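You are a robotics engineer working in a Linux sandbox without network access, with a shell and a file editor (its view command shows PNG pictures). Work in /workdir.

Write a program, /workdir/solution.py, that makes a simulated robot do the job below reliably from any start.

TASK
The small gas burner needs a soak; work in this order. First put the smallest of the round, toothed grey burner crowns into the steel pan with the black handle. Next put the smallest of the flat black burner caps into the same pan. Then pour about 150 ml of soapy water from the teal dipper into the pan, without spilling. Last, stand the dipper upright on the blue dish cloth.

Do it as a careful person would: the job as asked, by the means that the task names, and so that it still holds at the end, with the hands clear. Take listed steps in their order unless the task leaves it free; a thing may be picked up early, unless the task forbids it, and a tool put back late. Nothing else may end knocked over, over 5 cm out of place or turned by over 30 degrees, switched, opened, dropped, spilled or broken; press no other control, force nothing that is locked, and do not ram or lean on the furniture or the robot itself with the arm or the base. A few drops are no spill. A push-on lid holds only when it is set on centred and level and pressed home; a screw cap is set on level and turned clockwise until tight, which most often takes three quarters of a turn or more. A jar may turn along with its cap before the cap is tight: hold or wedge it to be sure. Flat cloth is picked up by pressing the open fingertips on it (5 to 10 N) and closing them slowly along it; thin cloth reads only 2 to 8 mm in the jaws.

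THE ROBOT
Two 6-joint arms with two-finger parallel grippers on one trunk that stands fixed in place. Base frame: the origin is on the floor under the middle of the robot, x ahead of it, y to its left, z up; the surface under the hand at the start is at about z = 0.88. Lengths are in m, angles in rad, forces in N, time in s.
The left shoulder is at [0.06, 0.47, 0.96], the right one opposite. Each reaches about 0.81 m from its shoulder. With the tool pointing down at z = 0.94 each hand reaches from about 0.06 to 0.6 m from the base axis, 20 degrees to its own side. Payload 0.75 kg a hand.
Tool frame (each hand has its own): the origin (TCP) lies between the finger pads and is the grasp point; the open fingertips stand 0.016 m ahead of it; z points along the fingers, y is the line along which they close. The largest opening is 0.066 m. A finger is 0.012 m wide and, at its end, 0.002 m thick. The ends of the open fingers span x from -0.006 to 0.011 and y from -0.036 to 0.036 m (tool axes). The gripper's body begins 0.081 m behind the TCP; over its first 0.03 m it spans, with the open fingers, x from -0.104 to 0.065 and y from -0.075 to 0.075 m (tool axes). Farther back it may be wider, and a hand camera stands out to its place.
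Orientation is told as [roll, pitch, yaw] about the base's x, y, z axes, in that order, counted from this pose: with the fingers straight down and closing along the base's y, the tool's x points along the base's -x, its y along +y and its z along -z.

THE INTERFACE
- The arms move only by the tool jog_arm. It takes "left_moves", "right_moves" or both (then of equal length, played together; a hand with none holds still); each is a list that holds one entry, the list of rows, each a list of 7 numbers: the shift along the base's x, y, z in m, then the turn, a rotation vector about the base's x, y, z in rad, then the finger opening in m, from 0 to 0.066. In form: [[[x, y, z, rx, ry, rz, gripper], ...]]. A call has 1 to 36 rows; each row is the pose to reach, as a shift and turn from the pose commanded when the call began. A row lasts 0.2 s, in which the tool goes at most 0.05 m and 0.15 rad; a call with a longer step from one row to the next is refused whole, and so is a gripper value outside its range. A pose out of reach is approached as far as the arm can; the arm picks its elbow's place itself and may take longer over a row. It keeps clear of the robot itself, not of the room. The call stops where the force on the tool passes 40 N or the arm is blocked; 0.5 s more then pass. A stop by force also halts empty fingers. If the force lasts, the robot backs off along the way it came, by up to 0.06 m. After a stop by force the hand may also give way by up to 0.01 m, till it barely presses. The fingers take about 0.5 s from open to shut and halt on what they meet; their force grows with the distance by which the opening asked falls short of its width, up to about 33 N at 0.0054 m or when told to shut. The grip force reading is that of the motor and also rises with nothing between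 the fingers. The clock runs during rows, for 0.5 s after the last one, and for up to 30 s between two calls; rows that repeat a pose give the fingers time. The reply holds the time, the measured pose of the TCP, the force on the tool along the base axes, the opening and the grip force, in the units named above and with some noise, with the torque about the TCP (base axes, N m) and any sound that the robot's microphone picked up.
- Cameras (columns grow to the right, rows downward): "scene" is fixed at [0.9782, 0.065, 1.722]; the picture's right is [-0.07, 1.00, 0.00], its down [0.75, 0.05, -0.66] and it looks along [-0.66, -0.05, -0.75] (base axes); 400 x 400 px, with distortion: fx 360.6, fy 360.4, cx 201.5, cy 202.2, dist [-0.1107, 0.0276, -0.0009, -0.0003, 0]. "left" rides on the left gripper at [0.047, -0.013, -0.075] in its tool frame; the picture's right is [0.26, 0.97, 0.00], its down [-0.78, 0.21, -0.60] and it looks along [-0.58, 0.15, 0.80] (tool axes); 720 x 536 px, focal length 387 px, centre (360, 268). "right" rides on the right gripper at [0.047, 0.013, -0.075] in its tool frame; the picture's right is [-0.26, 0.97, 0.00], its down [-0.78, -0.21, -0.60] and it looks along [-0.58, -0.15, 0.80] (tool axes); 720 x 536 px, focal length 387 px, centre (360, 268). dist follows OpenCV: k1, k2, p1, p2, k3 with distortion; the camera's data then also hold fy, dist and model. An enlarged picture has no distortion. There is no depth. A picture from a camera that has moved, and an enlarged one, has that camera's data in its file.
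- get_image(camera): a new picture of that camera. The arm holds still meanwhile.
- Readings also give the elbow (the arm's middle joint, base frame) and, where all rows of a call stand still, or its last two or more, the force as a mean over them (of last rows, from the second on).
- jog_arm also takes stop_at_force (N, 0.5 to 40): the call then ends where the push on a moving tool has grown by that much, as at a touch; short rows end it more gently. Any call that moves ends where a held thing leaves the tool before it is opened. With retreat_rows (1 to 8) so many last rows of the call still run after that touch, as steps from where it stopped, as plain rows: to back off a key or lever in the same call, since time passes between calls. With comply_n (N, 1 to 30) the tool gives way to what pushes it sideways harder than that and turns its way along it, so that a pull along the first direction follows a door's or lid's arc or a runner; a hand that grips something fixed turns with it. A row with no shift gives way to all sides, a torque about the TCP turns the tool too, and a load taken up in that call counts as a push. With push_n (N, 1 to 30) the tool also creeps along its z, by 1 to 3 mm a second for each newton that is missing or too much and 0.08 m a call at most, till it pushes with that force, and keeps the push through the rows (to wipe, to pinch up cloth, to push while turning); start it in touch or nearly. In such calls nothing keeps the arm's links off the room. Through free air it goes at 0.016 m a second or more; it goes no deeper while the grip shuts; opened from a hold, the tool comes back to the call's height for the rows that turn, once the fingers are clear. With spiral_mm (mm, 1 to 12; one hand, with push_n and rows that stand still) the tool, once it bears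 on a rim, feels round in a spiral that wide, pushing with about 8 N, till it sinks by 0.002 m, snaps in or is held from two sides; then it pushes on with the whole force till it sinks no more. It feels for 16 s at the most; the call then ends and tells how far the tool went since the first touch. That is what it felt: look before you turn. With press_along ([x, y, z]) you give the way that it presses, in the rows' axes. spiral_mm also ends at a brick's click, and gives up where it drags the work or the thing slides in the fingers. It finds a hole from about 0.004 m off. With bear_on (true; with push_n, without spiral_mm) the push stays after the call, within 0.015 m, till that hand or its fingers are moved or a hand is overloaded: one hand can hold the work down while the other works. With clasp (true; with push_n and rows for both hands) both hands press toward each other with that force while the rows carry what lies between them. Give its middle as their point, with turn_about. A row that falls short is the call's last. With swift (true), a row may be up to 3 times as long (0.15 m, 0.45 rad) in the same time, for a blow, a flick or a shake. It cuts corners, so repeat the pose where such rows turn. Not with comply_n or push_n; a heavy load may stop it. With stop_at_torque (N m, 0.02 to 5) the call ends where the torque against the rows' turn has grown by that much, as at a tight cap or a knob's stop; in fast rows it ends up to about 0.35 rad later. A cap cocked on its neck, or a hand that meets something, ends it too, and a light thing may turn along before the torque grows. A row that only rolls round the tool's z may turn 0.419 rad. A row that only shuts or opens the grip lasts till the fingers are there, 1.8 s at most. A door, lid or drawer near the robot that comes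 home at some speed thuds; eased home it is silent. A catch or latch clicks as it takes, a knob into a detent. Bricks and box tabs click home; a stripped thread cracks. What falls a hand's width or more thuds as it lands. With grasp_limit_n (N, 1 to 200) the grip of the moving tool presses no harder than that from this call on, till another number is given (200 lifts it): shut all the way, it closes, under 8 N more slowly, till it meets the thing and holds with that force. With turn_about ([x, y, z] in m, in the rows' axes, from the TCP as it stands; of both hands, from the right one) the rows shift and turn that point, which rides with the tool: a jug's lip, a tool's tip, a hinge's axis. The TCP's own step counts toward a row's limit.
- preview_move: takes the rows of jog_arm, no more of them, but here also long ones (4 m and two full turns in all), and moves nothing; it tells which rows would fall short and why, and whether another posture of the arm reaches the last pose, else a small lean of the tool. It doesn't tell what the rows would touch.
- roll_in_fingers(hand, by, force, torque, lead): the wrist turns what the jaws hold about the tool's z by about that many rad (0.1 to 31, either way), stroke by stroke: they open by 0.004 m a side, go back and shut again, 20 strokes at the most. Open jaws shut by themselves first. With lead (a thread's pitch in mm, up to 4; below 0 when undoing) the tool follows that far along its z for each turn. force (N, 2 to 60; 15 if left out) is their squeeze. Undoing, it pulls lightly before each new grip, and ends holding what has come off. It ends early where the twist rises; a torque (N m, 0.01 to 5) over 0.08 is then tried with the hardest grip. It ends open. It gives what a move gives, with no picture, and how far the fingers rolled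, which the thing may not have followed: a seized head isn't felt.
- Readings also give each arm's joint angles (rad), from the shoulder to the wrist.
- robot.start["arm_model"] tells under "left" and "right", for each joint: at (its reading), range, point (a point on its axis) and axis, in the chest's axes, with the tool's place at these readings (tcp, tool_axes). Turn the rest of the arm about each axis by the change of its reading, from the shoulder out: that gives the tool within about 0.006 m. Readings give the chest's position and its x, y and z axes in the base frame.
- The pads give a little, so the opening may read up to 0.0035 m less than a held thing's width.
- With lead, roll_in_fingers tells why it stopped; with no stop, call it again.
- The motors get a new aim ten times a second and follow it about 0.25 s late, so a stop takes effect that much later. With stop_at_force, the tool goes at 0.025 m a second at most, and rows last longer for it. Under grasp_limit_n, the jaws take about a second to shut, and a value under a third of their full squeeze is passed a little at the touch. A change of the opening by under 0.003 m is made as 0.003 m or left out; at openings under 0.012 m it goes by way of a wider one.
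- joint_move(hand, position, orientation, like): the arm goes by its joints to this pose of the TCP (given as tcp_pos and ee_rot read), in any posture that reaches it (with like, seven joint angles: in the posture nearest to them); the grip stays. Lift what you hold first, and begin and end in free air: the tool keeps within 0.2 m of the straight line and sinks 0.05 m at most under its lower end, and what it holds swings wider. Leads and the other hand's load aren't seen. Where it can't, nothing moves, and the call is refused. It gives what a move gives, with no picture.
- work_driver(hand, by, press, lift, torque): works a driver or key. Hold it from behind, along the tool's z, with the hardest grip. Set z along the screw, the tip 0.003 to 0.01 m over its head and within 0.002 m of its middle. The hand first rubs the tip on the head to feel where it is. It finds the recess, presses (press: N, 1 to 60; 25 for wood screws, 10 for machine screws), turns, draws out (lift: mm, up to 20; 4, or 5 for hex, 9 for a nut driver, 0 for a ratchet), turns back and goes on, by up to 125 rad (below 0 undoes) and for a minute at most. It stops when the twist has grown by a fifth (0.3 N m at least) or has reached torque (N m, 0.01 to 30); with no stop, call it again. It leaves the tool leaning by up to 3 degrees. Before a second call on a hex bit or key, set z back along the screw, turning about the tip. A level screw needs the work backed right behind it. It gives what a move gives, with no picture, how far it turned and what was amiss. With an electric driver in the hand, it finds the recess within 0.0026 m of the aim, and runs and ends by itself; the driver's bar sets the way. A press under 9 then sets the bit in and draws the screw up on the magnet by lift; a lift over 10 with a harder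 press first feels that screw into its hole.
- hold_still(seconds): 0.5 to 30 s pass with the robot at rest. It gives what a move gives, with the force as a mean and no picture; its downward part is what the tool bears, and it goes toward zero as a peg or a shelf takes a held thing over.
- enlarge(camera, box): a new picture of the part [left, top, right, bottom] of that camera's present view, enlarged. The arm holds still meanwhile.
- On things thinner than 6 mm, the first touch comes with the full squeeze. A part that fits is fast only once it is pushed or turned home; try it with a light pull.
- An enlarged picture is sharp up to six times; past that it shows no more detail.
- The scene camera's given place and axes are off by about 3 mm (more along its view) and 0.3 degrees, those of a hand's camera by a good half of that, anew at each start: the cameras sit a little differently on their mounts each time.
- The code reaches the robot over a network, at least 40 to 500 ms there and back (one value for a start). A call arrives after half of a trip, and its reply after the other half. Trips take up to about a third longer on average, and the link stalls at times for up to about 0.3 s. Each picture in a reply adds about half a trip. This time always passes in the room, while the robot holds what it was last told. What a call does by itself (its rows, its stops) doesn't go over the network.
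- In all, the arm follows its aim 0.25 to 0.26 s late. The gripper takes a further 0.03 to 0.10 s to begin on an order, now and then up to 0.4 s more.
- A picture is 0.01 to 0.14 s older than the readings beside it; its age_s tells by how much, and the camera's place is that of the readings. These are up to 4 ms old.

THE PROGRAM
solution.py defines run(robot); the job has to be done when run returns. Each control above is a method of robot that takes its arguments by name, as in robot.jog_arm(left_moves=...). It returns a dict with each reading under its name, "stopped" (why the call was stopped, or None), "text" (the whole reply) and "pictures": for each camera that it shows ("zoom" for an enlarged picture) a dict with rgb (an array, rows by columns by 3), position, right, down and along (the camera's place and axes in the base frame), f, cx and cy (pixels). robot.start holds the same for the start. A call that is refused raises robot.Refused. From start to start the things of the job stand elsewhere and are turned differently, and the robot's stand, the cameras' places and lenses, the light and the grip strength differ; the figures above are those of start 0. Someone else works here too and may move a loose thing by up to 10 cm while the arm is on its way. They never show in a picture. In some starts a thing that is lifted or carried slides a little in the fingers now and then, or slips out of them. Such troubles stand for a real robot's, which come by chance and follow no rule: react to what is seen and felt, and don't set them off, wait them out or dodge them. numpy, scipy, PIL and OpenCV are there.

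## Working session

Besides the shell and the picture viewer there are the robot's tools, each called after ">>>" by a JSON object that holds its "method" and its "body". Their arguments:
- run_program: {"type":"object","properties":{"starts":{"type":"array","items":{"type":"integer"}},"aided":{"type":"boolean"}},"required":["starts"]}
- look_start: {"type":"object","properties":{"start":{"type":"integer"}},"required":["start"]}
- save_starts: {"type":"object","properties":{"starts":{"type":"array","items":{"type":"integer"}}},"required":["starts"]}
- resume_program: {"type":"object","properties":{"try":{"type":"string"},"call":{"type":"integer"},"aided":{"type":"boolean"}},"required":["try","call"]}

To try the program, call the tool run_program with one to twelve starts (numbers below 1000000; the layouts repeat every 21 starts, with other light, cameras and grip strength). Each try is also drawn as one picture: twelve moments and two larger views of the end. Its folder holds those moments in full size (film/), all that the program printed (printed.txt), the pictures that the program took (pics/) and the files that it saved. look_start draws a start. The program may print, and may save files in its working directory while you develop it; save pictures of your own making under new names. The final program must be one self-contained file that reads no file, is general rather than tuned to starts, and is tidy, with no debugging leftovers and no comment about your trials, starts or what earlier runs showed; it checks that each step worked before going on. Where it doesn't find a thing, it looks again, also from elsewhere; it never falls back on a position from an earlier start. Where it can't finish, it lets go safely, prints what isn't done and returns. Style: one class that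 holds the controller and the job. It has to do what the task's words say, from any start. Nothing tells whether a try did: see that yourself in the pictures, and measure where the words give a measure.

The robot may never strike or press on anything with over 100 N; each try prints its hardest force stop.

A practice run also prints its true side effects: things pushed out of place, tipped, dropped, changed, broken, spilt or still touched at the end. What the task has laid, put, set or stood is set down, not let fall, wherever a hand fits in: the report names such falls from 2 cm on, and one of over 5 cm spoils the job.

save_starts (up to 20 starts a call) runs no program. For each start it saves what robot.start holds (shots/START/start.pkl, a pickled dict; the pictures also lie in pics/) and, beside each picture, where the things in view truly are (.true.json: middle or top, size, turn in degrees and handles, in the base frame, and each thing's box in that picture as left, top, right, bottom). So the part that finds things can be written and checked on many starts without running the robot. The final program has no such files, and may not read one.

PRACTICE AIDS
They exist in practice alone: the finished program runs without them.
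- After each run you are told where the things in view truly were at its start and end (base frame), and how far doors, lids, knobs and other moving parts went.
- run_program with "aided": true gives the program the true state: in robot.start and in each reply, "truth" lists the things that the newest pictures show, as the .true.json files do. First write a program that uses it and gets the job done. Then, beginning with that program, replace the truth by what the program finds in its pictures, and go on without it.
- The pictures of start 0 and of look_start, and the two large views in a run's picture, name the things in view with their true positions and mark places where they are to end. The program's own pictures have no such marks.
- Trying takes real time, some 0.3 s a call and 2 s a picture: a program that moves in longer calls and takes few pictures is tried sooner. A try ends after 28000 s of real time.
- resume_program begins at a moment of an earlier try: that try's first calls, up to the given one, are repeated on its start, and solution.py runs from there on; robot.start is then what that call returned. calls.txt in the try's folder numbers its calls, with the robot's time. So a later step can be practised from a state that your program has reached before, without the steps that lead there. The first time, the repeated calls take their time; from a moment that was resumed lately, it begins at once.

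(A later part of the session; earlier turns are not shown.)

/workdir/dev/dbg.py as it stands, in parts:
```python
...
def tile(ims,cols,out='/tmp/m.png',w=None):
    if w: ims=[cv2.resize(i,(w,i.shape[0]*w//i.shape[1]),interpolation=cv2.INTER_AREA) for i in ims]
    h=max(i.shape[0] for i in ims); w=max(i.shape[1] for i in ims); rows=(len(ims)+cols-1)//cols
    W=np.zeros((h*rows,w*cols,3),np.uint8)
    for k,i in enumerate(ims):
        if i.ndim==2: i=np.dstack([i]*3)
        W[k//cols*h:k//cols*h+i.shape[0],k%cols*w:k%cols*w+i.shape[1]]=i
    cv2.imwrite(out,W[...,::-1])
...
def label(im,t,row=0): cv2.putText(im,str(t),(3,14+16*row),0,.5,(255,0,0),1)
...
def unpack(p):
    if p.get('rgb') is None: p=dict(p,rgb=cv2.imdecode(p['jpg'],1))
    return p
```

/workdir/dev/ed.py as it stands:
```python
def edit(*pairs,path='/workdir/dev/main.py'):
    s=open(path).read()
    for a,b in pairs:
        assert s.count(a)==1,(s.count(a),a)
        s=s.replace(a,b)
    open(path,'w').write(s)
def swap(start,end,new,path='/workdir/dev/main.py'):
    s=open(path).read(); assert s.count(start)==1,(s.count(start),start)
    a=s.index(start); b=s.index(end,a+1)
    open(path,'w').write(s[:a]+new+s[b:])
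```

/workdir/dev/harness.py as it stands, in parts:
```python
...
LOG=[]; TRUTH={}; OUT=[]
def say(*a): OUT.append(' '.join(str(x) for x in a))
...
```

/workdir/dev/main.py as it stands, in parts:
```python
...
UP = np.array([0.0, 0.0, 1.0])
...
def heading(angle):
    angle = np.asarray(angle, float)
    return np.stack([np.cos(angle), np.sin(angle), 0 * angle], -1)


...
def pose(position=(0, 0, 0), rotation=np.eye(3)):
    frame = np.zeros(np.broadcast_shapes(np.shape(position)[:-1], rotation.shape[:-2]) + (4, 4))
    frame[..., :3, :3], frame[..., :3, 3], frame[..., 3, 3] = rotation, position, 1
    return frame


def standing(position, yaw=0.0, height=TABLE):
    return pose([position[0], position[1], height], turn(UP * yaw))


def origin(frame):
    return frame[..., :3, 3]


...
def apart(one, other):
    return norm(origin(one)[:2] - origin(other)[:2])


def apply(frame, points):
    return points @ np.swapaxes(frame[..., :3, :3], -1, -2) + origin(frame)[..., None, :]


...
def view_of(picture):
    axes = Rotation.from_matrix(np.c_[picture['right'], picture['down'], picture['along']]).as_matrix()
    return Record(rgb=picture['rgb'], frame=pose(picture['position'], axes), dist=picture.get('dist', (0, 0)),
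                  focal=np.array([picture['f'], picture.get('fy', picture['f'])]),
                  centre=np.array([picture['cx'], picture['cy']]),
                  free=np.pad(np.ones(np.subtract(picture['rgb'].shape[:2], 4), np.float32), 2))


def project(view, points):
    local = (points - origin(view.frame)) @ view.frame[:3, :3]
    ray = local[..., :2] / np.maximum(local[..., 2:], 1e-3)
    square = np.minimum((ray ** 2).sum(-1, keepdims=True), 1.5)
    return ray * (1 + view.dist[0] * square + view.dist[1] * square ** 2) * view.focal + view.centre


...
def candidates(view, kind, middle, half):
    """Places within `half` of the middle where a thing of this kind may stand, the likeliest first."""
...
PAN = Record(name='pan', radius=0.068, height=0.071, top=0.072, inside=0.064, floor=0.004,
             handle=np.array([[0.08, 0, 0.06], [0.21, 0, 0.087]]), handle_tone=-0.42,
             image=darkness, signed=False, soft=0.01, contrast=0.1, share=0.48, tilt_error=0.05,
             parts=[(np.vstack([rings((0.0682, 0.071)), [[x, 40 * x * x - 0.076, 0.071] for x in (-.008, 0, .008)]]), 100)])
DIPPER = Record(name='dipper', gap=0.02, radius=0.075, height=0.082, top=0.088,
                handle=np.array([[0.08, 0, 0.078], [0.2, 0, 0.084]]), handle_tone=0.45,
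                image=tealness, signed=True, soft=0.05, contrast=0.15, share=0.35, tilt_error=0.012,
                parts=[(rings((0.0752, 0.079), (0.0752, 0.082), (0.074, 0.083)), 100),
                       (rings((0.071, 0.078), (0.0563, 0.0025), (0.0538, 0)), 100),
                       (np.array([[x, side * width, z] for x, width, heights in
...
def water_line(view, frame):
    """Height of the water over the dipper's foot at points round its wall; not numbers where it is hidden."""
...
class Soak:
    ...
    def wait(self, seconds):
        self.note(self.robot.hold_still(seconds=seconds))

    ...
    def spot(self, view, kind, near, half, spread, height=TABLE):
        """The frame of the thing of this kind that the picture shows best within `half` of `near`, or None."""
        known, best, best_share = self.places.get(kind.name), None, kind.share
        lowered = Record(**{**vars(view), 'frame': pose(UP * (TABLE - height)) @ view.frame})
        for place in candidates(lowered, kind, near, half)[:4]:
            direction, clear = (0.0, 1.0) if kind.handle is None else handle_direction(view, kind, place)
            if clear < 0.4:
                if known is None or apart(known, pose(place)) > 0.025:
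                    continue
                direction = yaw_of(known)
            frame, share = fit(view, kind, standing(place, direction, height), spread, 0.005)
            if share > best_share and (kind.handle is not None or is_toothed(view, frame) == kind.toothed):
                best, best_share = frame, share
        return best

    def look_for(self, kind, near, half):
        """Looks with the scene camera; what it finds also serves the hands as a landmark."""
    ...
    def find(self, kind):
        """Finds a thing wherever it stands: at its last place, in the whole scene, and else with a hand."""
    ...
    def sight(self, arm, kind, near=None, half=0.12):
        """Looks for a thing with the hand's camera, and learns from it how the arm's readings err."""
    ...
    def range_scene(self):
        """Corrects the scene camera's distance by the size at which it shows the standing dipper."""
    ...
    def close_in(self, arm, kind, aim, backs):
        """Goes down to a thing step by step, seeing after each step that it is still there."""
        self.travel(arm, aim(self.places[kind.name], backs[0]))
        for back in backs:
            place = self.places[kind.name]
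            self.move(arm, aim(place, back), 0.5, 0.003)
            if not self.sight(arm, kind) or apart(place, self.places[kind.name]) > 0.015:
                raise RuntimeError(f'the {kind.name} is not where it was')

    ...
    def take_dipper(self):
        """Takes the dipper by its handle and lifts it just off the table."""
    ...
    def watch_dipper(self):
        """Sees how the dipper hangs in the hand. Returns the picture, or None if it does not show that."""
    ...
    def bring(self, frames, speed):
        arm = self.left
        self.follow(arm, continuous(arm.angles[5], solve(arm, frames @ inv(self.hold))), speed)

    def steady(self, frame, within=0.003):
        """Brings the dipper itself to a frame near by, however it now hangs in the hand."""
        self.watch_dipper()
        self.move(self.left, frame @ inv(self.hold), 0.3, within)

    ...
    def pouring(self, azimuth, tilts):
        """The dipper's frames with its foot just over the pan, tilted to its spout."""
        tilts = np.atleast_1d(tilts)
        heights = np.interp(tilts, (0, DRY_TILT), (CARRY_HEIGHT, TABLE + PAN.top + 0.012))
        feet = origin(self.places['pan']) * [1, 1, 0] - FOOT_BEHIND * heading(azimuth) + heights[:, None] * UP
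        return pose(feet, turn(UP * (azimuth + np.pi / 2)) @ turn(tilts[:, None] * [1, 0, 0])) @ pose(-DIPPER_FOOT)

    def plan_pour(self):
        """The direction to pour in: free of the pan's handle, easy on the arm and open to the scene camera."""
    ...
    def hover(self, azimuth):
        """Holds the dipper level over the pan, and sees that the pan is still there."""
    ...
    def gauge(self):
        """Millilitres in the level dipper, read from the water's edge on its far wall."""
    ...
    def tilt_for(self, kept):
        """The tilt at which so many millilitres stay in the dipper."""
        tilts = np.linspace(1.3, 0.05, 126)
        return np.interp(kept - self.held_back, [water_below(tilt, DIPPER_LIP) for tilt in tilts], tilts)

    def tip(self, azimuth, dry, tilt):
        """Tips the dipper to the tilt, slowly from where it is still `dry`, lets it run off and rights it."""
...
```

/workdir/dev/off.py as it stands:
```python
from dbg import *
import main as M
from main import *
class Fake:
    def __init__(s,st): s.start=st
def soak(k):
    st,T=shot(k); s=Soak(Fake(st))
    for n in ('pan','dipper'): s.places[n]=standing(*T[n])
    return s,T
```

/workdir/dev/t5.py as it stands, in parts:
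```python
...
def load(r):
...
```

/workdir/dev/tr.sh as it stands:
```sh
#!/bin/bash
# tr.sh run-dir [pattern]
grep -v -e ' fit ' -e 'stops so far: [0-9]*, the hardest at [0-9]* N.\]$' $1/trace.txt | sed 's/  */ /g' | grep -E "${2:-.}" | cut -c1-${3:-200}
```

View /tmp/m.png

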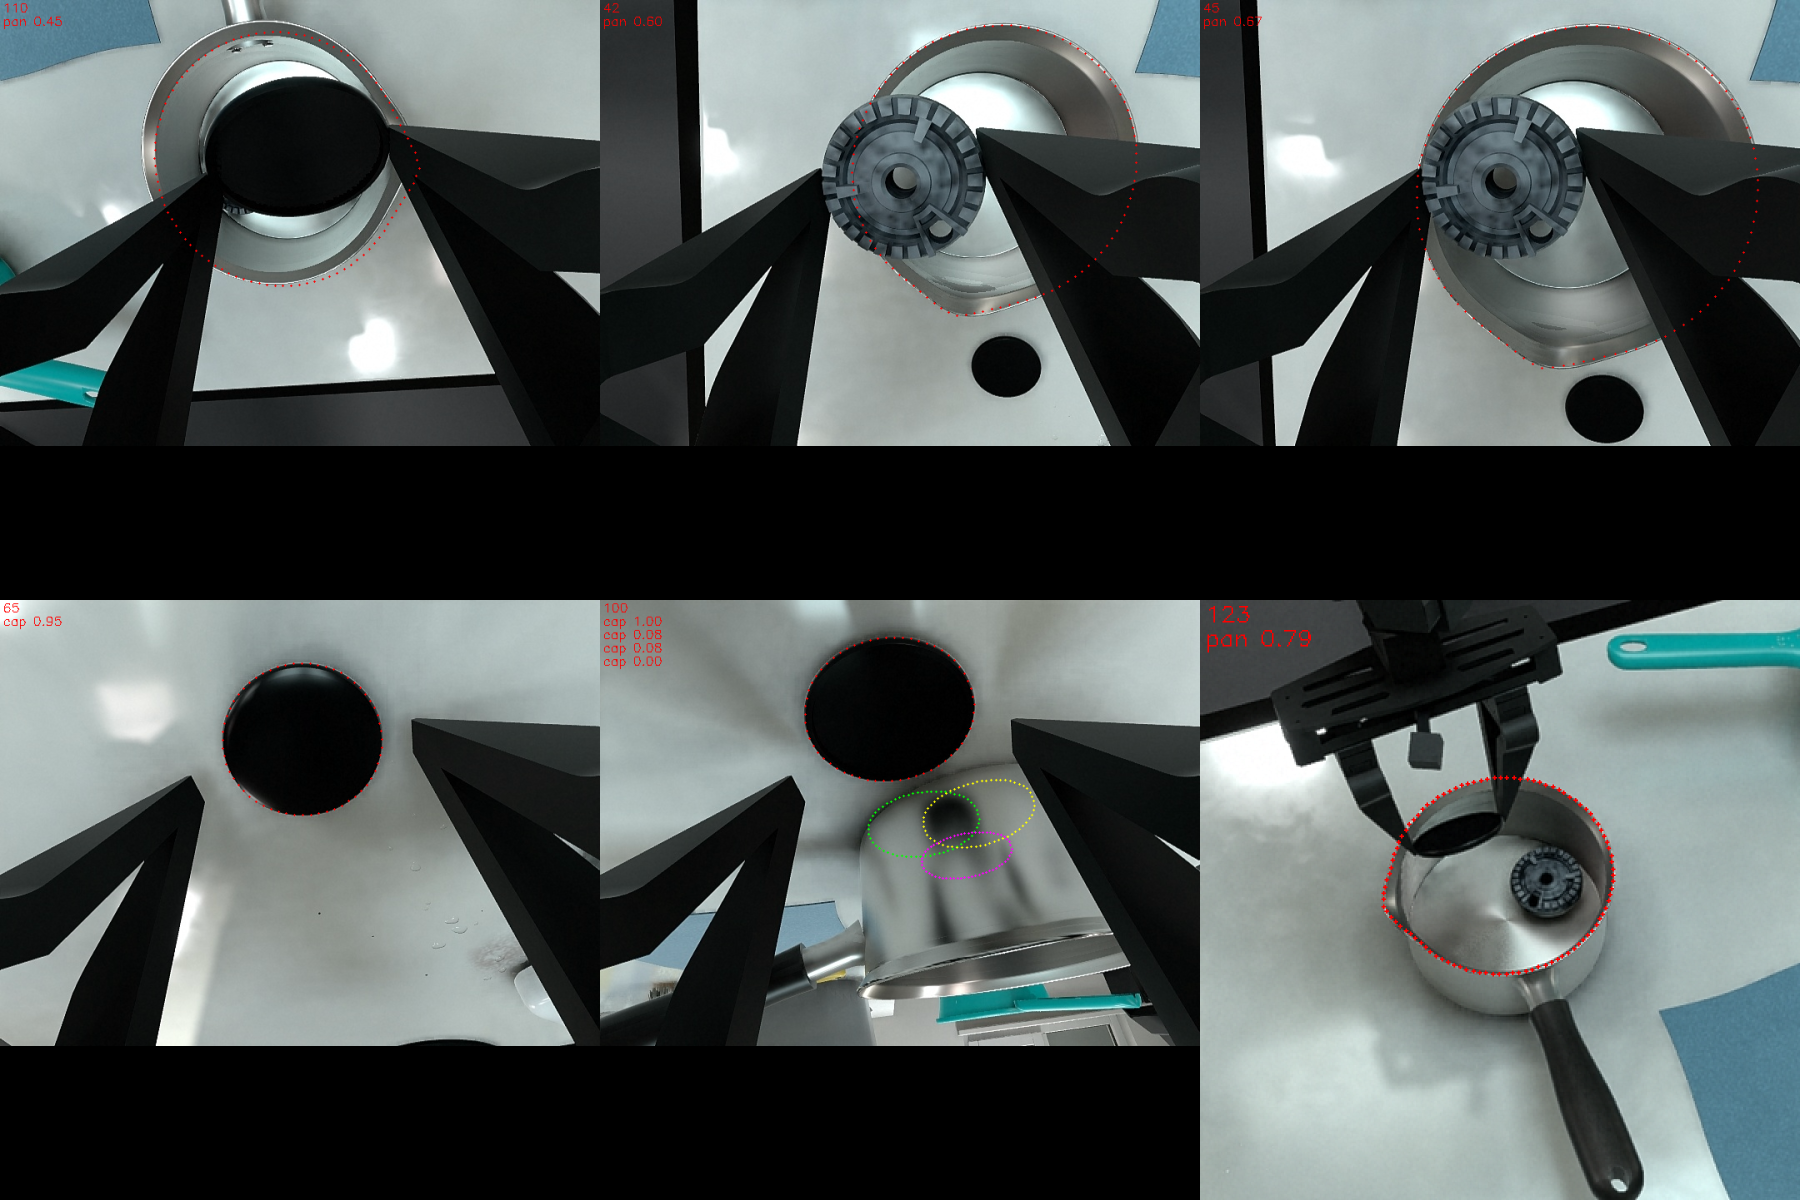

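```bash
cd /workdir; for k in 44 48; do echo == $k; grep -B7 -m4 '!! the' runs/017_start$k/trace.txt | grep -v '^\[' | sed 's/  */ /g' | cut -c1-150 | grep -E 'fit|sight|look|!!'; done; for k in 44 46 48 37 42; do echo == $k; dev/tr.sh runs/017_start$k 'gauge|tip\(|lies_in|plan_pour' 170; done
```

```text
== 44
 . fit cap pic 62 <[ 0.447 -0.2474 0.8803] y-0 l0.0> share 1.00
 [62-62 t132 c0.1] sight(right, cap) -> True err [ 4. -11.1 0.1] yaw -0.2 dq [-0.6 -0.6 0. 1.8 -0.8 1.5] T [ -0.3 -11.4 -0.2] m [ 2.4 -0.8 -0.4]
 . fit cap pic 64 <[ 0.4708 -0.184 0.8808] y0 l0.2> share 0.47
 . fit cap pic 64 <[ 0.4329 -0.233 0.8786] y-0 l0.1> share 0.15
 . fit cap pic 64 <[ 0.5365 -0.2636 0.88 ] y0 l0.0> share 0.00
 [64-64 t135 c0.1] sight(right, cap) -> False err [-20. -74.1 0.1] yaw -0.2 dq [-0.6 -0.6 0. 1.8 -0.8 1.5] T [ -0.3 -11.4 -0.2] m [ 2.4 -0.8 -0.4]
 [56-64 t135] pick(cap) !! the cap is not where it was
 [86-86 t182 c0.1] look_for(pan, [ 0.4435 -0.0682 0.8797], 0.02) -> True err [ 4.3 -10.1 0. ] yaw -0.1
 . fit pan pic 90 <[ 0.4439 -0.0714 0.8804] y-0 l0.1> share 0.37
 [90-90 t199 c0.2] sight(right, pan) -> False err [ 4.3 -10.1 0. ] yaw -0.1 dq [-0.7 -0.5 -0. 1.9 -0.9 1.6] T [ -0.6 -11.9 0.2] m [ 2.6 -0.7 -0.5]
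 [86-90 t199] set_in_pan(cap) !! the pan is not where it was
== 48
 [72-72 t136 c0.1] look_for(pan, [0.4421 0.0403 0.8801], 0.02) -> True err [ 5.9 2.2 -0. ] yaw -4.8
 . fit pan pic 77 <[0.4372 0.0368 0.8821] y-5 l0.3> share 0.42
 [77-77 t154 c0.2] sight(right, pan) -> False err [ 5.9 2.2 -0. ] yaw -4.8 dq [-0.6 -0.1 -0.1 2.1 -3.1 -0.2] T [-4.4 -1.2 -1.8] m [-1.1 -0.5 0.3]
 [72-77 t154] set_in_pan(cap) !! the pan is not where it was
== 44
 [52-55 t119 c0.5] lies_in_pan(crown) -> True err [ 3.5 -9.7 2.5] yaw -0.1 true rel [ 21. -21. 5.] tilt 0 pan [ 0.44 -0.06 0.88]
 [101-104 t231 c0.6] lies_in_pan(cap) -> True err [ 5. -10.6 -0.3] yaw -0.0 true rel [-21. 21. 5.] tilt 0 pan [ 0.44 -0.06 0.88]
 [133-132 t293 c0.0] plan_pour() -> 0.5236 
 [140-141 t314 c0.1] gauge() -> 629.7 poured 0 held_back -333
 [142-152 t348 c0.5] tip(0.5236, 0.3369, 0.5316) -> None tipped 30.17
 [156-157 t354 c0.1] gauge() -> 469.5 poured 160 held_back 114
== 46
 [47-51 t98 c0.6] lies_in_pan(crown) -> True err [ 2.5 -11.9 11. ] yaw 0.1 true rel [-19.6 28.2 5. ] tilt 0 pan [ 0.4266 -0.0342 0.88 ]
 [77-81 t162 c0.6] lies_in_pan(cap) -> True err [ 7.2 -2.9 -2.2] yaw 0.0 true rel [23.4 -5.8 5. ] tilt 0 pan [ 0.4276 -0.0332 0.88 ]
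 [109-108 t220 c0.0] plan_pour() -> 0.5236 
 [114-115 t235 c0.1] gauge() -> 627.3 poured 0 held_back -335
 [116-126 t266 c0.4] tip(0.5236, 0.3389, 0.5335) -> None tipped 30.30
 [130-131 t271 c0.1] gauge() -> 456.1 poured 171 held_back 103
== 48
 [54-58 t114 c0.5] lies_in_pan(crown) -> True err [ 3.7 -1.1 -0.4] yaw 0.0 true rel [27. 12. 5.] tilt 0 pan [0.438 0.039 0.88 ]
 [90-94 t190 c0.6] lies_in_pan(cap) -> True err [ 5.9 0.6 13.3] yaw -0.4 true rel [-13. 9. 2.] tilt 18 pan [0.438 0.039 0.88 ]
 [120-119 t242 c0.0] plan_pour() -> 0.3491 
 [125-126 t261 c0.1] gauge() -> 633 poured 0 held_back -329
 [127-137 t292 c0.4] tip(0.3491, 0.3342, 0.5289) -> None tipped 30.07
 [141-142 t297 c0.1] gauge() -> 464.4 poured 169 held_back 106
== 37
 [61-65 t127 c0.6] lies_in_pan(crown) -> True err [-8.4 -9.1 -6.2] yaw -2.4 true rel [-8. 34. 5.] tilt 0 pan [0.435 0.001 0.88 ]
 [90-94 t194 c0.7] lies_in_pan(cap) -> True err [ 0.9 2.2 -2.4] yaw 0.0 true rel [33. 7. 5.] tilt 0 pan [0.435 0.001 0.88 ]
 [121-120 t244 c0.0] plan_pour() -> 0.3491 
 [127-128 t261 c0.1] gauge() -> 631.9 poured 0 held_back -330
 [129-139 t292 c0.5] tip(0.3491, 0.3351, 0.5298) -> None tipped 30.47
 [143-144 t297 c0.1] gauge() -> 458.8 poured 173 held_back 109
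== 42
 [56-60 t133 c0.5] lies_in_pan(crown) -> True err [-11.4 -18.6 -2.6] yaw -2.4 true rel [-15.6 29.2 5. ] tilt 0 pan [0.4146 0.0008 0.88 ]
 [89-93 t211 c0.4] lies_in_pan(cap) -> True err [-4.2 -5.4 -1.2] yaw 0.0 true rel [31.2 -3.5 5. ] tilt 0 pan [ 0.4158 -0.0055 0.88 ]
 [119-118 t268 c0.0] plan_pour() -> 0.6981 
 [125-126 t287 c0.1] gauge() -> 638.2 poured 0 held_back -324
 [127-137 t321 c0.5] tip(0.6981, 0.3299, 0.5247) -> None tipped 30.02
 [141-142 t327 c0.1] gauge() -> 500.1 poured 138 held_back 141
```

```bash
cd /workdir/dev; python3 - <<'E'
import pickle,numpy as np
L=pickle.load(open('../runs/017_start42/log.pkl','rb'))
for n in (0,126,133,134,142,len(L)-1):
    for t in L[n][2].get('truth',[]):
        if 'dipper' in t['name'] or 'pan' in t['name']: print(n,t)
E
cd ..; dev/tr.sh runs/017_start42 'watch_dipper|bring' 250 | tail -22 | head -16;  dev/tr.sh runs/017_start46 'watch_dipper|bring' 250 | tail -22 | head -16; ls shots | tr '\n' ' '
```

```text
0 {'name': 'milk pan', 'centre': [0.342, -0.009, 0.929], 'size': [0.288, 0.145, 0.098], 'yaw': -171.0, 'tilt': 0, 'foot_top_z': [0.88, 0.978], 'handles': [[0.259, -0.025, 0.956]]}
0 {'name': 'water dipper', 'centre': [0.38, 0.265, 0.925], 'size': [0.282, 0.162, 0.091], 'yaw': 96.0, 'tilt': 0, 'foot_top_z': [0.88, 0.971], 'handles': [[0.367, 0.333, 0.962]]}
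126 {'name': 'milk pan', 'centre': [0.342, -0.01, 0.929], 'size': [0.288, 0.145, 0.098], 'yaw': -173.0, 'tilt': 0, 'foot_top_z': [0.88, 0.978], 'handles': [[0.257, -0.025, 0.956]]}
126 {'name': 'water dipper', 'centre': [0.314, -0.006, 1.047], 'size': [0.282, 0.162, 0.091], 'yaw': 133.0, 'tilt': 1, 'foot_top_z': [1.001, 1.094], 'handles': [[0.262, 0.041, 1.083]]}
133 {'name': 'milk pan', 'centre': [0.342, -0.01, 0.929], 'size': [0.288, 0.145, 0.098], 'yaw': -173.0, 'tilt': 0, 'foot_top_z': [0.88, 0.978], 'handles': [[0.257, -0.025, 0.956]]}
133 {'name': 'water dipper', 'centre': [0.337, 0.017, 1.032], 'size': [0.282, 0.162, 0.091], 'yaw': 132.0, 'tilt': 30, 'foot_top_z': [0.95, 1.114], 'handles': [[0.301, 0.077, 1.068]]}
134 {'name': 'milk pan', 'centre': [0.342, -0.01, 0.929], 'size': [0.288, 0.145, 0.098], 'yaw': -173.0, 'tilt': 0, 'foot_top_z': [0.88, 0.978], 'handles': [[0.257, -0.025, 0.956]]}
134 {'name': 'water dipper', 'centre': [0.337, 0.017, 1.032], 'size': [0.282, 0.162, 0.091], 'yaw': 132.0, 'tilt': 30, 'foot_top_z': [0.95, 1.114], 'handles': [[0.301, 0.077, 1.068]]}
142 {'name': 'milk pan', 'centre': [0.342, -0.01, 0.929], 'size': [0.288, 0.145, 0.098], 'yaw': -173.0, 'tilt': 0, 'foot_top_z': [0.88, 0.978], 'handles': [[0.257, -0.025, 0.956]]}
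142 {'name': 'water dipper', 'centre': [0.312, -0.006, 1.041], 'size': [0.282, 0.162, 0.091], 'yaw': 133.0, 'tilt': 1, 'foot_top_z': [0.995, 1.088], 'handles': [[0.261, 0.041, 1.078]]}
159 {'name': 'milk pan', 'centre': [0.342, -0.01, 0.929], 'size': [0.288, 0.145, 0.098], 'yaw': -173.0, 'tilt': 0, 'foot_top_z': [0.88, 0.978], 'handles': [[0.257, -0.025, 0.956]]}
159 {'name': 'water dipper', 'centre': [0.582, 0.144, 0.926], 'size': [0.282, 0.162, 0.091], 'yaw': 150.0, 'tilt': 0, 'foot_top_z': [0.881, 0.972], 'handles': [[0.519, 0.173, 0.963]]}
 [115-115 t262 c0.1] watch_dipper() -> view D <[0.3763 0.1943 0.8799] y94 l0.3> tiltxy [-0.1 0.3] true tilt 0 yaw 96.0 foot [0.88, 0.971] low 0.8796 dH [ 1.6 -3.9 -0.4] gap 0.0181
 [118-118 t268 c0.1] watch_dipper() -> view D <[0.3798 0.1965 0.9087] y95 l0.9> tiltxy [ 0.9 -0.2] true tilt 1 yaw 97.0 foot [0.906, 1.002] low 0.9079 dH [ 0.8 -3.2 1.8] gap 0.0184
 [119-120 t279 c0.0] bring([..], 0.6) -> None D <[ 0.3413 -0.066 0.9962] y129 l1.0> tiltxy [-0.2 0.9] true tilt 1 yaw 130.0 foot [0.991, 1.088] low 0.9953 dH [-2.7 -0.9 2.7] gap 0.0184
 [121-121 t279 c0.1] watch_dipper() -> view D <[ 0.3434 -0.0674 0.9971] y128 l1.4> tiltxy [-1. 0.9] true tilt 1 yaw 130.0 foot [0.991, 1.088] low 0.9957 dH [1. 0.4 1.7] gap 0.0184
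 [126-126 t287 c0.1] watch_dipper() -> view D <[ 0.3503 -0.0618 1.0042] y130 l0.2> tiltxy [-0.1 -0.2] true tilt 1 yaw 133.0 foot [1.001, 1.094] low 1.0040 dH [1.9 1.1 2.9] gap 0.0184
 [127-127 t291 c0.0] bring([..], 0.5) -> None D <[ 0.3512 -0.0557 0.9731] y131 l18.8> tiltxy [ 1. 18.8] true tilt 18 yaw 134.0 foot [0.941, 1.087] low 0.9551 dH [0.5 1. 1. ] gap 0.0184
 [128-128 t291 c0.1] watch_dipper() -> view D <[ 0.3525 -0.0566 0.9716] y132 l18.9> tiltxy [ 0.9 18.8] true tilt 18 yaw 134.0 foot [0.941, 1.087] low 0.9536 dH [-1.1 -1.3 -0.8] gap 0.0184
 [131-132 t304 c0.1] bring([..], 0.1) -> None D <[ 0.3574 -0.0554 0.9941] y130 l29.8> tiltxy [-0.3 29.8] true tilt 29 yaw 132.0 foot [0.948, 1.112] low 0.9662 dH [-0.9 -1.7 -1.5] gap 0.0184
 [134-134 t311 c0.1] watch_dipper() -> view D <[ 0.356 -0.0548 0.9949] y131 l30.0> tiltxy [ 0. 30.] true tilt 30 yaw 132.0 foot [0.95, 1.114] low 0.9669 dH [-2.3 -2.9 -2.1] gap 0.0183
 [135-135 t314 c0.0] bring([..], 0.5) -> None D <[ 0.3552 -0.0637 0.9875] y130 l19.1> tiltxy [-1.3 19.1] true tilt 19 yaw 131.0 foot [0.958, 1.097] low 0.9692 dH [-1.5 -1.4 -2. ] gap 0.0183
 [137-137 t321 c0.0] bring([..], 0.5) -> None D <[ 0.3479 -0.0615 1.0014] y130 l0.2> tiltxy [-0.1 0.2] true tilt 1 yaw 131.0 foot [0.999, 1.094] low 1.0012 dH [-0.3 -0.4 -0.8] gap 0.0184
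 [138-138 t321 c0.1] watch_dipper() -> view D <[ 0.3465 -0.0616 1.0025] y128 l0.7> tiltxy [0.7 0. ] true tilt 1 yaw 131.0 foot [0.999, 1.094] low 1.0018 dH [2.1 1.1 2.1] gap 0.0184
 [142-142 t327 c0.1] watch_dipper() -> view D <[ 0.3484 -0.0616 0.998 ] y129 l0.4> tiltxy [ 0.3 -0.3] true tilt 1 yaw 133.0 foot [0.995, 1.088] low 0.9976 dH [2. 1.4 2.6] gap 0.0184
 [144-145 t338 c0.0] bring([..], 0.6) -> None D <[0.6258 0.1117 0.9274] y150 l0.4> tiltxy [-0.1 -0.4] true tilt 0 yaw 153.0 foot [0.928, 1.021] low 0.9270 dH [-0.2 -0.7 -1.8] gap 0.0184
 [147-147 t338 c0.1] watch_dipper() -> view D <[0.6262 0.1149 0.9304] y152 l0.8> tiltxy [-0.8 0.3] true tilt 0 yaw 153.0 foot [0.928, 1.021] low 0.9296 dH [-2.6 -0.4 0.5] gap 0.0184
 [149-149 t342 c0.1] watch_dipper() -> view D <[0.6245 0.1098 0.8986] y151 l0.6> tiltxy [0.5 0.3] true tilt 1 yaw 152.0 foot [0.896, 0.992] low 0.8980 dH [-2.8 -2.9 0.8] gap 0.0184
 [105-105 t214 c0.0] watch_dipper() -> view D <[0.4352 0.1559 0.8792] y-176 l0.4> tiltxy [ 0.1 -0.3] true tilt 0 yaw -178.0 foot [0.88, 0.971] low 0.8788 dH [ 7.7 -7.6 -0.5] gap 0.0184
 [108-108 t220 c0.0] watch_dipper() -> view D <[0.4366 0.1569 0.909 ] y-176 l0.5> tiltxy [ 0.3 -0.4] true tilt 0 yaw -178.0 foot [0.909, 1.0] low 0.9085 dH [ 8.4 -7.3 0.6] gap 0.0184
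 [109-110 t231 c0.0] bring([..], 0.6) -> None D <[ 0.3686 -0.0743 0.995 ] y120 l0.5> tiltxy [ 0.4 -0.4] true tilt 0 yaw 119.0 foot [0.997, 1.088] low 0.9945 dH [ 3.4 -6.4 -0. ] gap 0.0184
 [111-111 t231 c0.1] watch_dipper() -> view D <[ 0.3689 -0.0731 0.9979] y118 l0.5> tiltxy [ 0.5 -0.1] true tilt 0 yaw 119.0 foot [0.997, 1.088] low 0.9975 dH [ 8.7 -2.6 3.1] gap 0.0184
 [115-115 t235 c0.1] watch_dipper() -> view D <[ 0.3641 -0.0815 1.0018] y119 l0.5> tiltxy [-0.5 -0.1] true tilt 1 yaw 120.0 foot [0.997, 1.093] low 1.0013 dH [ 8.6 -2.2 2.6] gap 0.0184
 [116-116 t239 c0.0] bring([..], 0.5) -> None D <[ 0.3686 -0.0729 0.9789] y121 l19.4> tiltxy [ 0.9 19.3] true tilt 19 yaw 122.0 foot [0.948, 1.091] low 0.9603 dH [ 9.7 -2. 1.4] gap 0.0184
 [117-117 t239 c0.1] watch_dipper() -> view D <[ 0.3684 -0.0731 0.9787] y122 l19.1> tiltxy [ 1.6 19. ] true tilt 19 yaw 122.0 foot [0.948, 1.091] low 0.9605 dH [ 7.5 -4. 3. ] gap 0.0184
 [120-121 t251 c0.1] bring([..], 0.1) -> None D <[ 0.3716 -0.0747 0.9934] y120 l30.8> tiltxy [-0.1 30.8] true tilt 31 yaw 121.0 foot [0.945, 1.109] low 0.9648 dH [ 7.7 -3.9 3.7] gap 0.0184
 [123-123 t257 c0.1] watch_dipper() -> view D <[ 0.3735 -0.0747 0.9936] y120 l30.3> tiltxy [-0.7 30.3] true tilt 31 yaw 121.0 foot [0.946, 1.11] low 0.9653 dH [ 9.1 -2.2 1.7] gap 0.018
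 [124-124 t260 c0.0] bring([..], 0.5) -> None D <[ 0.3651 -0.0751 0.9823] y120 l19.2> tiltxy [ 0. 19.2] true tilt 19 yaw 121.0 foot [0.951, 1.091] low 0.9639 dH [ 9.2 -2.6 2.8] gap 0.0184
 [126-126 t266 c0.0] bring([..], 0.5) -> None D <[ 0.3625 -0.0776 0.9989] y119 l0.6> tiltxy [0.5 0.3] true tilt 1 yaw 121.0 foot [0.996, 1.089] low 0.9983 dH [ 8.8 -2.5 3.1] gap 0.0184
 [127-127 t266 c0.1] watch_dipper() -> view D <[ 0.3623 -0.0778 0.9982] y120 l0.9> tiltxy [0.5 0.7] true tilt 1 yaw 121.0 foot [0.996, 1.089] low 0.9974 dH [ 8.9 -2.5 2.4] gap 0.0184
 [131-131 t271 c0.0] watch_dipper() -> view D <[ 0.3642 -0.0777 0.9991] y120 l0.2> tiltxy [-0.2 0. ] true tilt 1 yaw 121.0 foot [0.996, 1.09] low 0.9989 dH [ 8.3 -2.7 2.6] gap 0.0184
 [133-134 t281 c0.0] bring([..], 0.6) -> None D <[0.639 0.1104 0.9281] y150 l0.4> tiltxy [-0.1 -0.4] true tilt 1 yaw 151.0 foot [0.924, 1.018] low 0.9277 dH [ 9.6 -1.5 2.8] gap 0.0184
 [136-136 t281 c0.1] watch_dipper() -> view D <[0.6399 0.1094 0.9278] y151 l1.0> tiltxy [-0.5 -0.8] true tilt 1 yaw 151.0 foot [0.924, 1.018] low 0.9268 dH [ 8.8 -4.5 1.5] gap 0.0184
 [138-138 t284 c0.1] watch_dipper() -> view D <[0.6372 0.1099 0.8991] y150 l0.1> tiltxy [ 0. -0.1] true tilt 0 yaw 150.0 foot [0.898, 0.989] low 0.8990 dH [ 8.4 -4.5 1.2] gap 0.0184
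0 1 10 11 12 13 14 15 16 17 18 19 2 20 3 4 5 6 7 8 9 
```

```bash
cd /workdir/dev; cat > gshow.py <<'E'
# gshow.py run:pic ... water line pictures
from off import *
import sys
ims=[]
for a in sys.argv[1:]:
    r,n=a.split(':'); n=int(n)
    L=pickle.load(open(f'/workdir/runs/{r}/log.pkl','rb')); F=pickle.load(open(f'/workdir/runs/{r}/fits.pkl','rb'))
    p=unpack(list(L[n][2]['pictures'].values())[0]); v=view_of(p); im=p['rgb'].copy()
    f=[f for f in F if f[0]==n and f[1]=='dipper'][-1]; v.frame=f[2]
    line=water_line(v,f[4]); ang=np.radians(np.arange(-60,241,2.0)); ok=np.isfinite(line)
    pts=apply(f[4],heading(ang[ok])*(0.0545+.19*line[ok,None])+UP*line[ok,None])
    im=cv2.resize(im,None,fx=2,fy=2,interpolation=cv2.INTER_CUBIC)
    for x,y in project(v,pts)*2: cv2.circle(im,(int(x),int(y)),1,(255,0,0),-1)
    h,w=im.shape[:2]; im=im[h//10:-h//10,w//10:-w//10].copy()
    label(im,a); label(im,str((np.nanpercentile(line,[10,30,50,90])*1000).round(1)) if ok.any() else '',1); ims.append(im)
tile(ims,3,w=640)
E
python3 gshow.py 017_start42:126 017_start42:134 017_start42:142 017_start46:115 017_start46:123 017_start46:131
```

```text
(no output)
```

View /tmp/m.png

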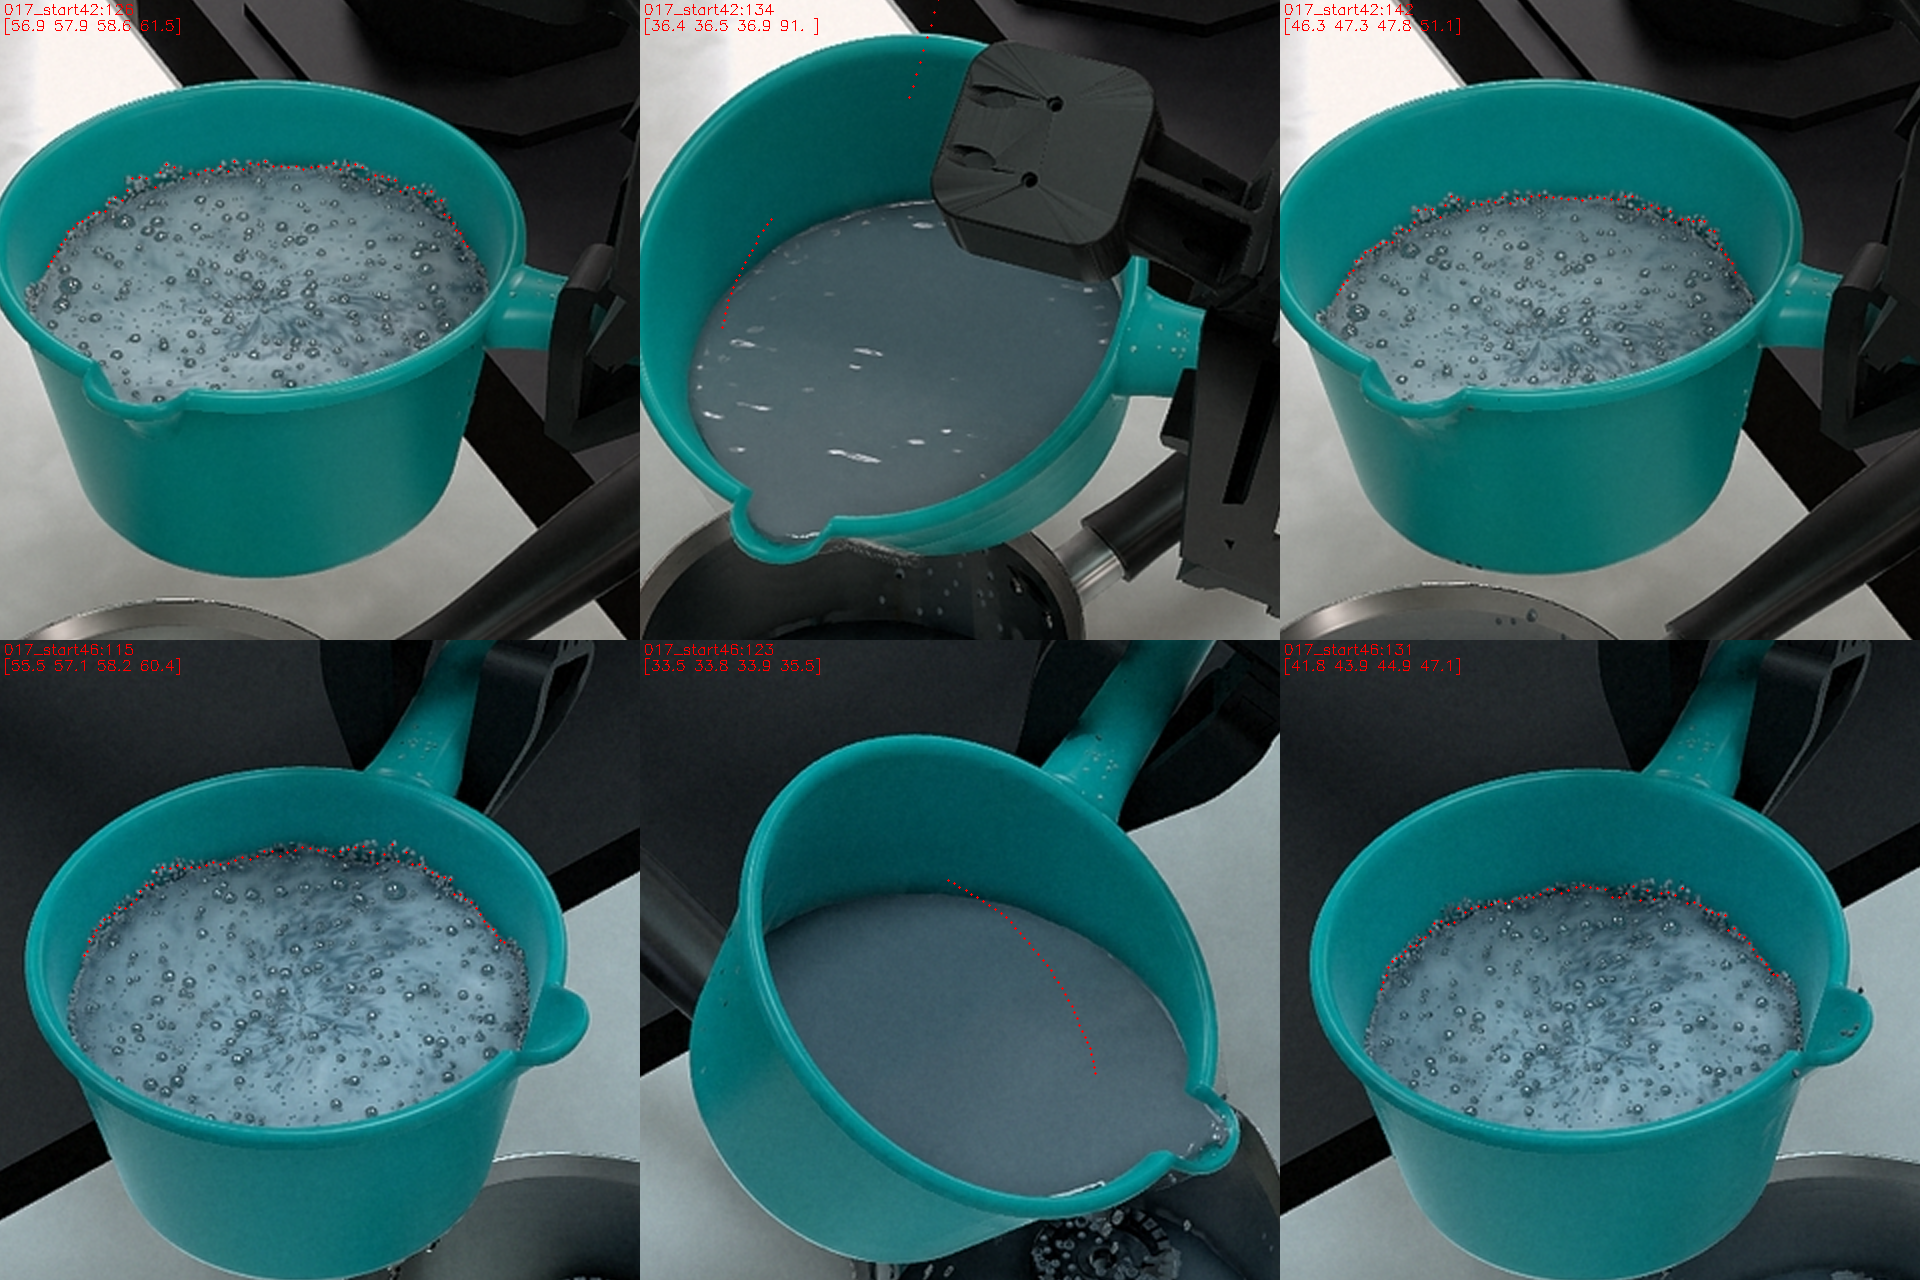

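```bash
cd /workdir/dev; cat > fix8.py <<'E'
from ed import *
edit(("""        for place in candidates(lowered, kind, near, half)[:4]:
""","""        places = list(candidates(lowered, kind, near, half)[:4])
        for place in places + ([origin(known)] if known is not None and apart(known, pose(near)) < 0.01 else []):
"""),
("""            if not self.sight(arm, kind) or apart(place, self.places[kind.name]) > 0.015:
""","""            seen = self.sight(arm, kind) or self.look_for(kind, origin(place), 0.02)
            if not seen or apart(place, self.places[kind.name]) > 0.015:
"""))
E
python3 fix8.py; cat > exp3.py <<'E'


def experiment(s):
    s.find(DIPPER); s.range_scene(); s.find(DIPPER); s.find(PAN)
    s.take_dipper()
    s.places['pan']=standing((0.42,0.12),0); s.stays=lambda *a:True
    az=s.plan_pour()
    def look(tilt):
        s.bring(s.pouring(az,np.linspace(0,tilt,8)),0.5); s.steady(s.pouring(az,tilt)[0]); s.wait(3.0); s.watch_dipper(); say('TILTPIC',len(LOG)-1)
        s.bring(s.pouring(az,np.linspace(tilt,0,8)),0.5)
    s.hover(az); w=s.gauge(); say('LEVELPIC',len(LOG)-1); look(0.2)
    want=[150,90,150,210][int(s.scene.rgb.sum())%4]
    s.tip(az,s.tilt_for(w)-0.08,s.tilt_for(w-want+15))
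    s.hover(az); w2=s.gauge(); say('LEVELPIC',len(LOG)-1); look(0.2)
    print(f'gauge {w:.0f} -> {w2:.0f} = {w-w2:.0f} tipped {np.degrees(s.tipped):.2f}')
E
cd ..; cat dev/main.py dev/harness.py dev/exp3.py > solution.py
```

```text
(no output)
```

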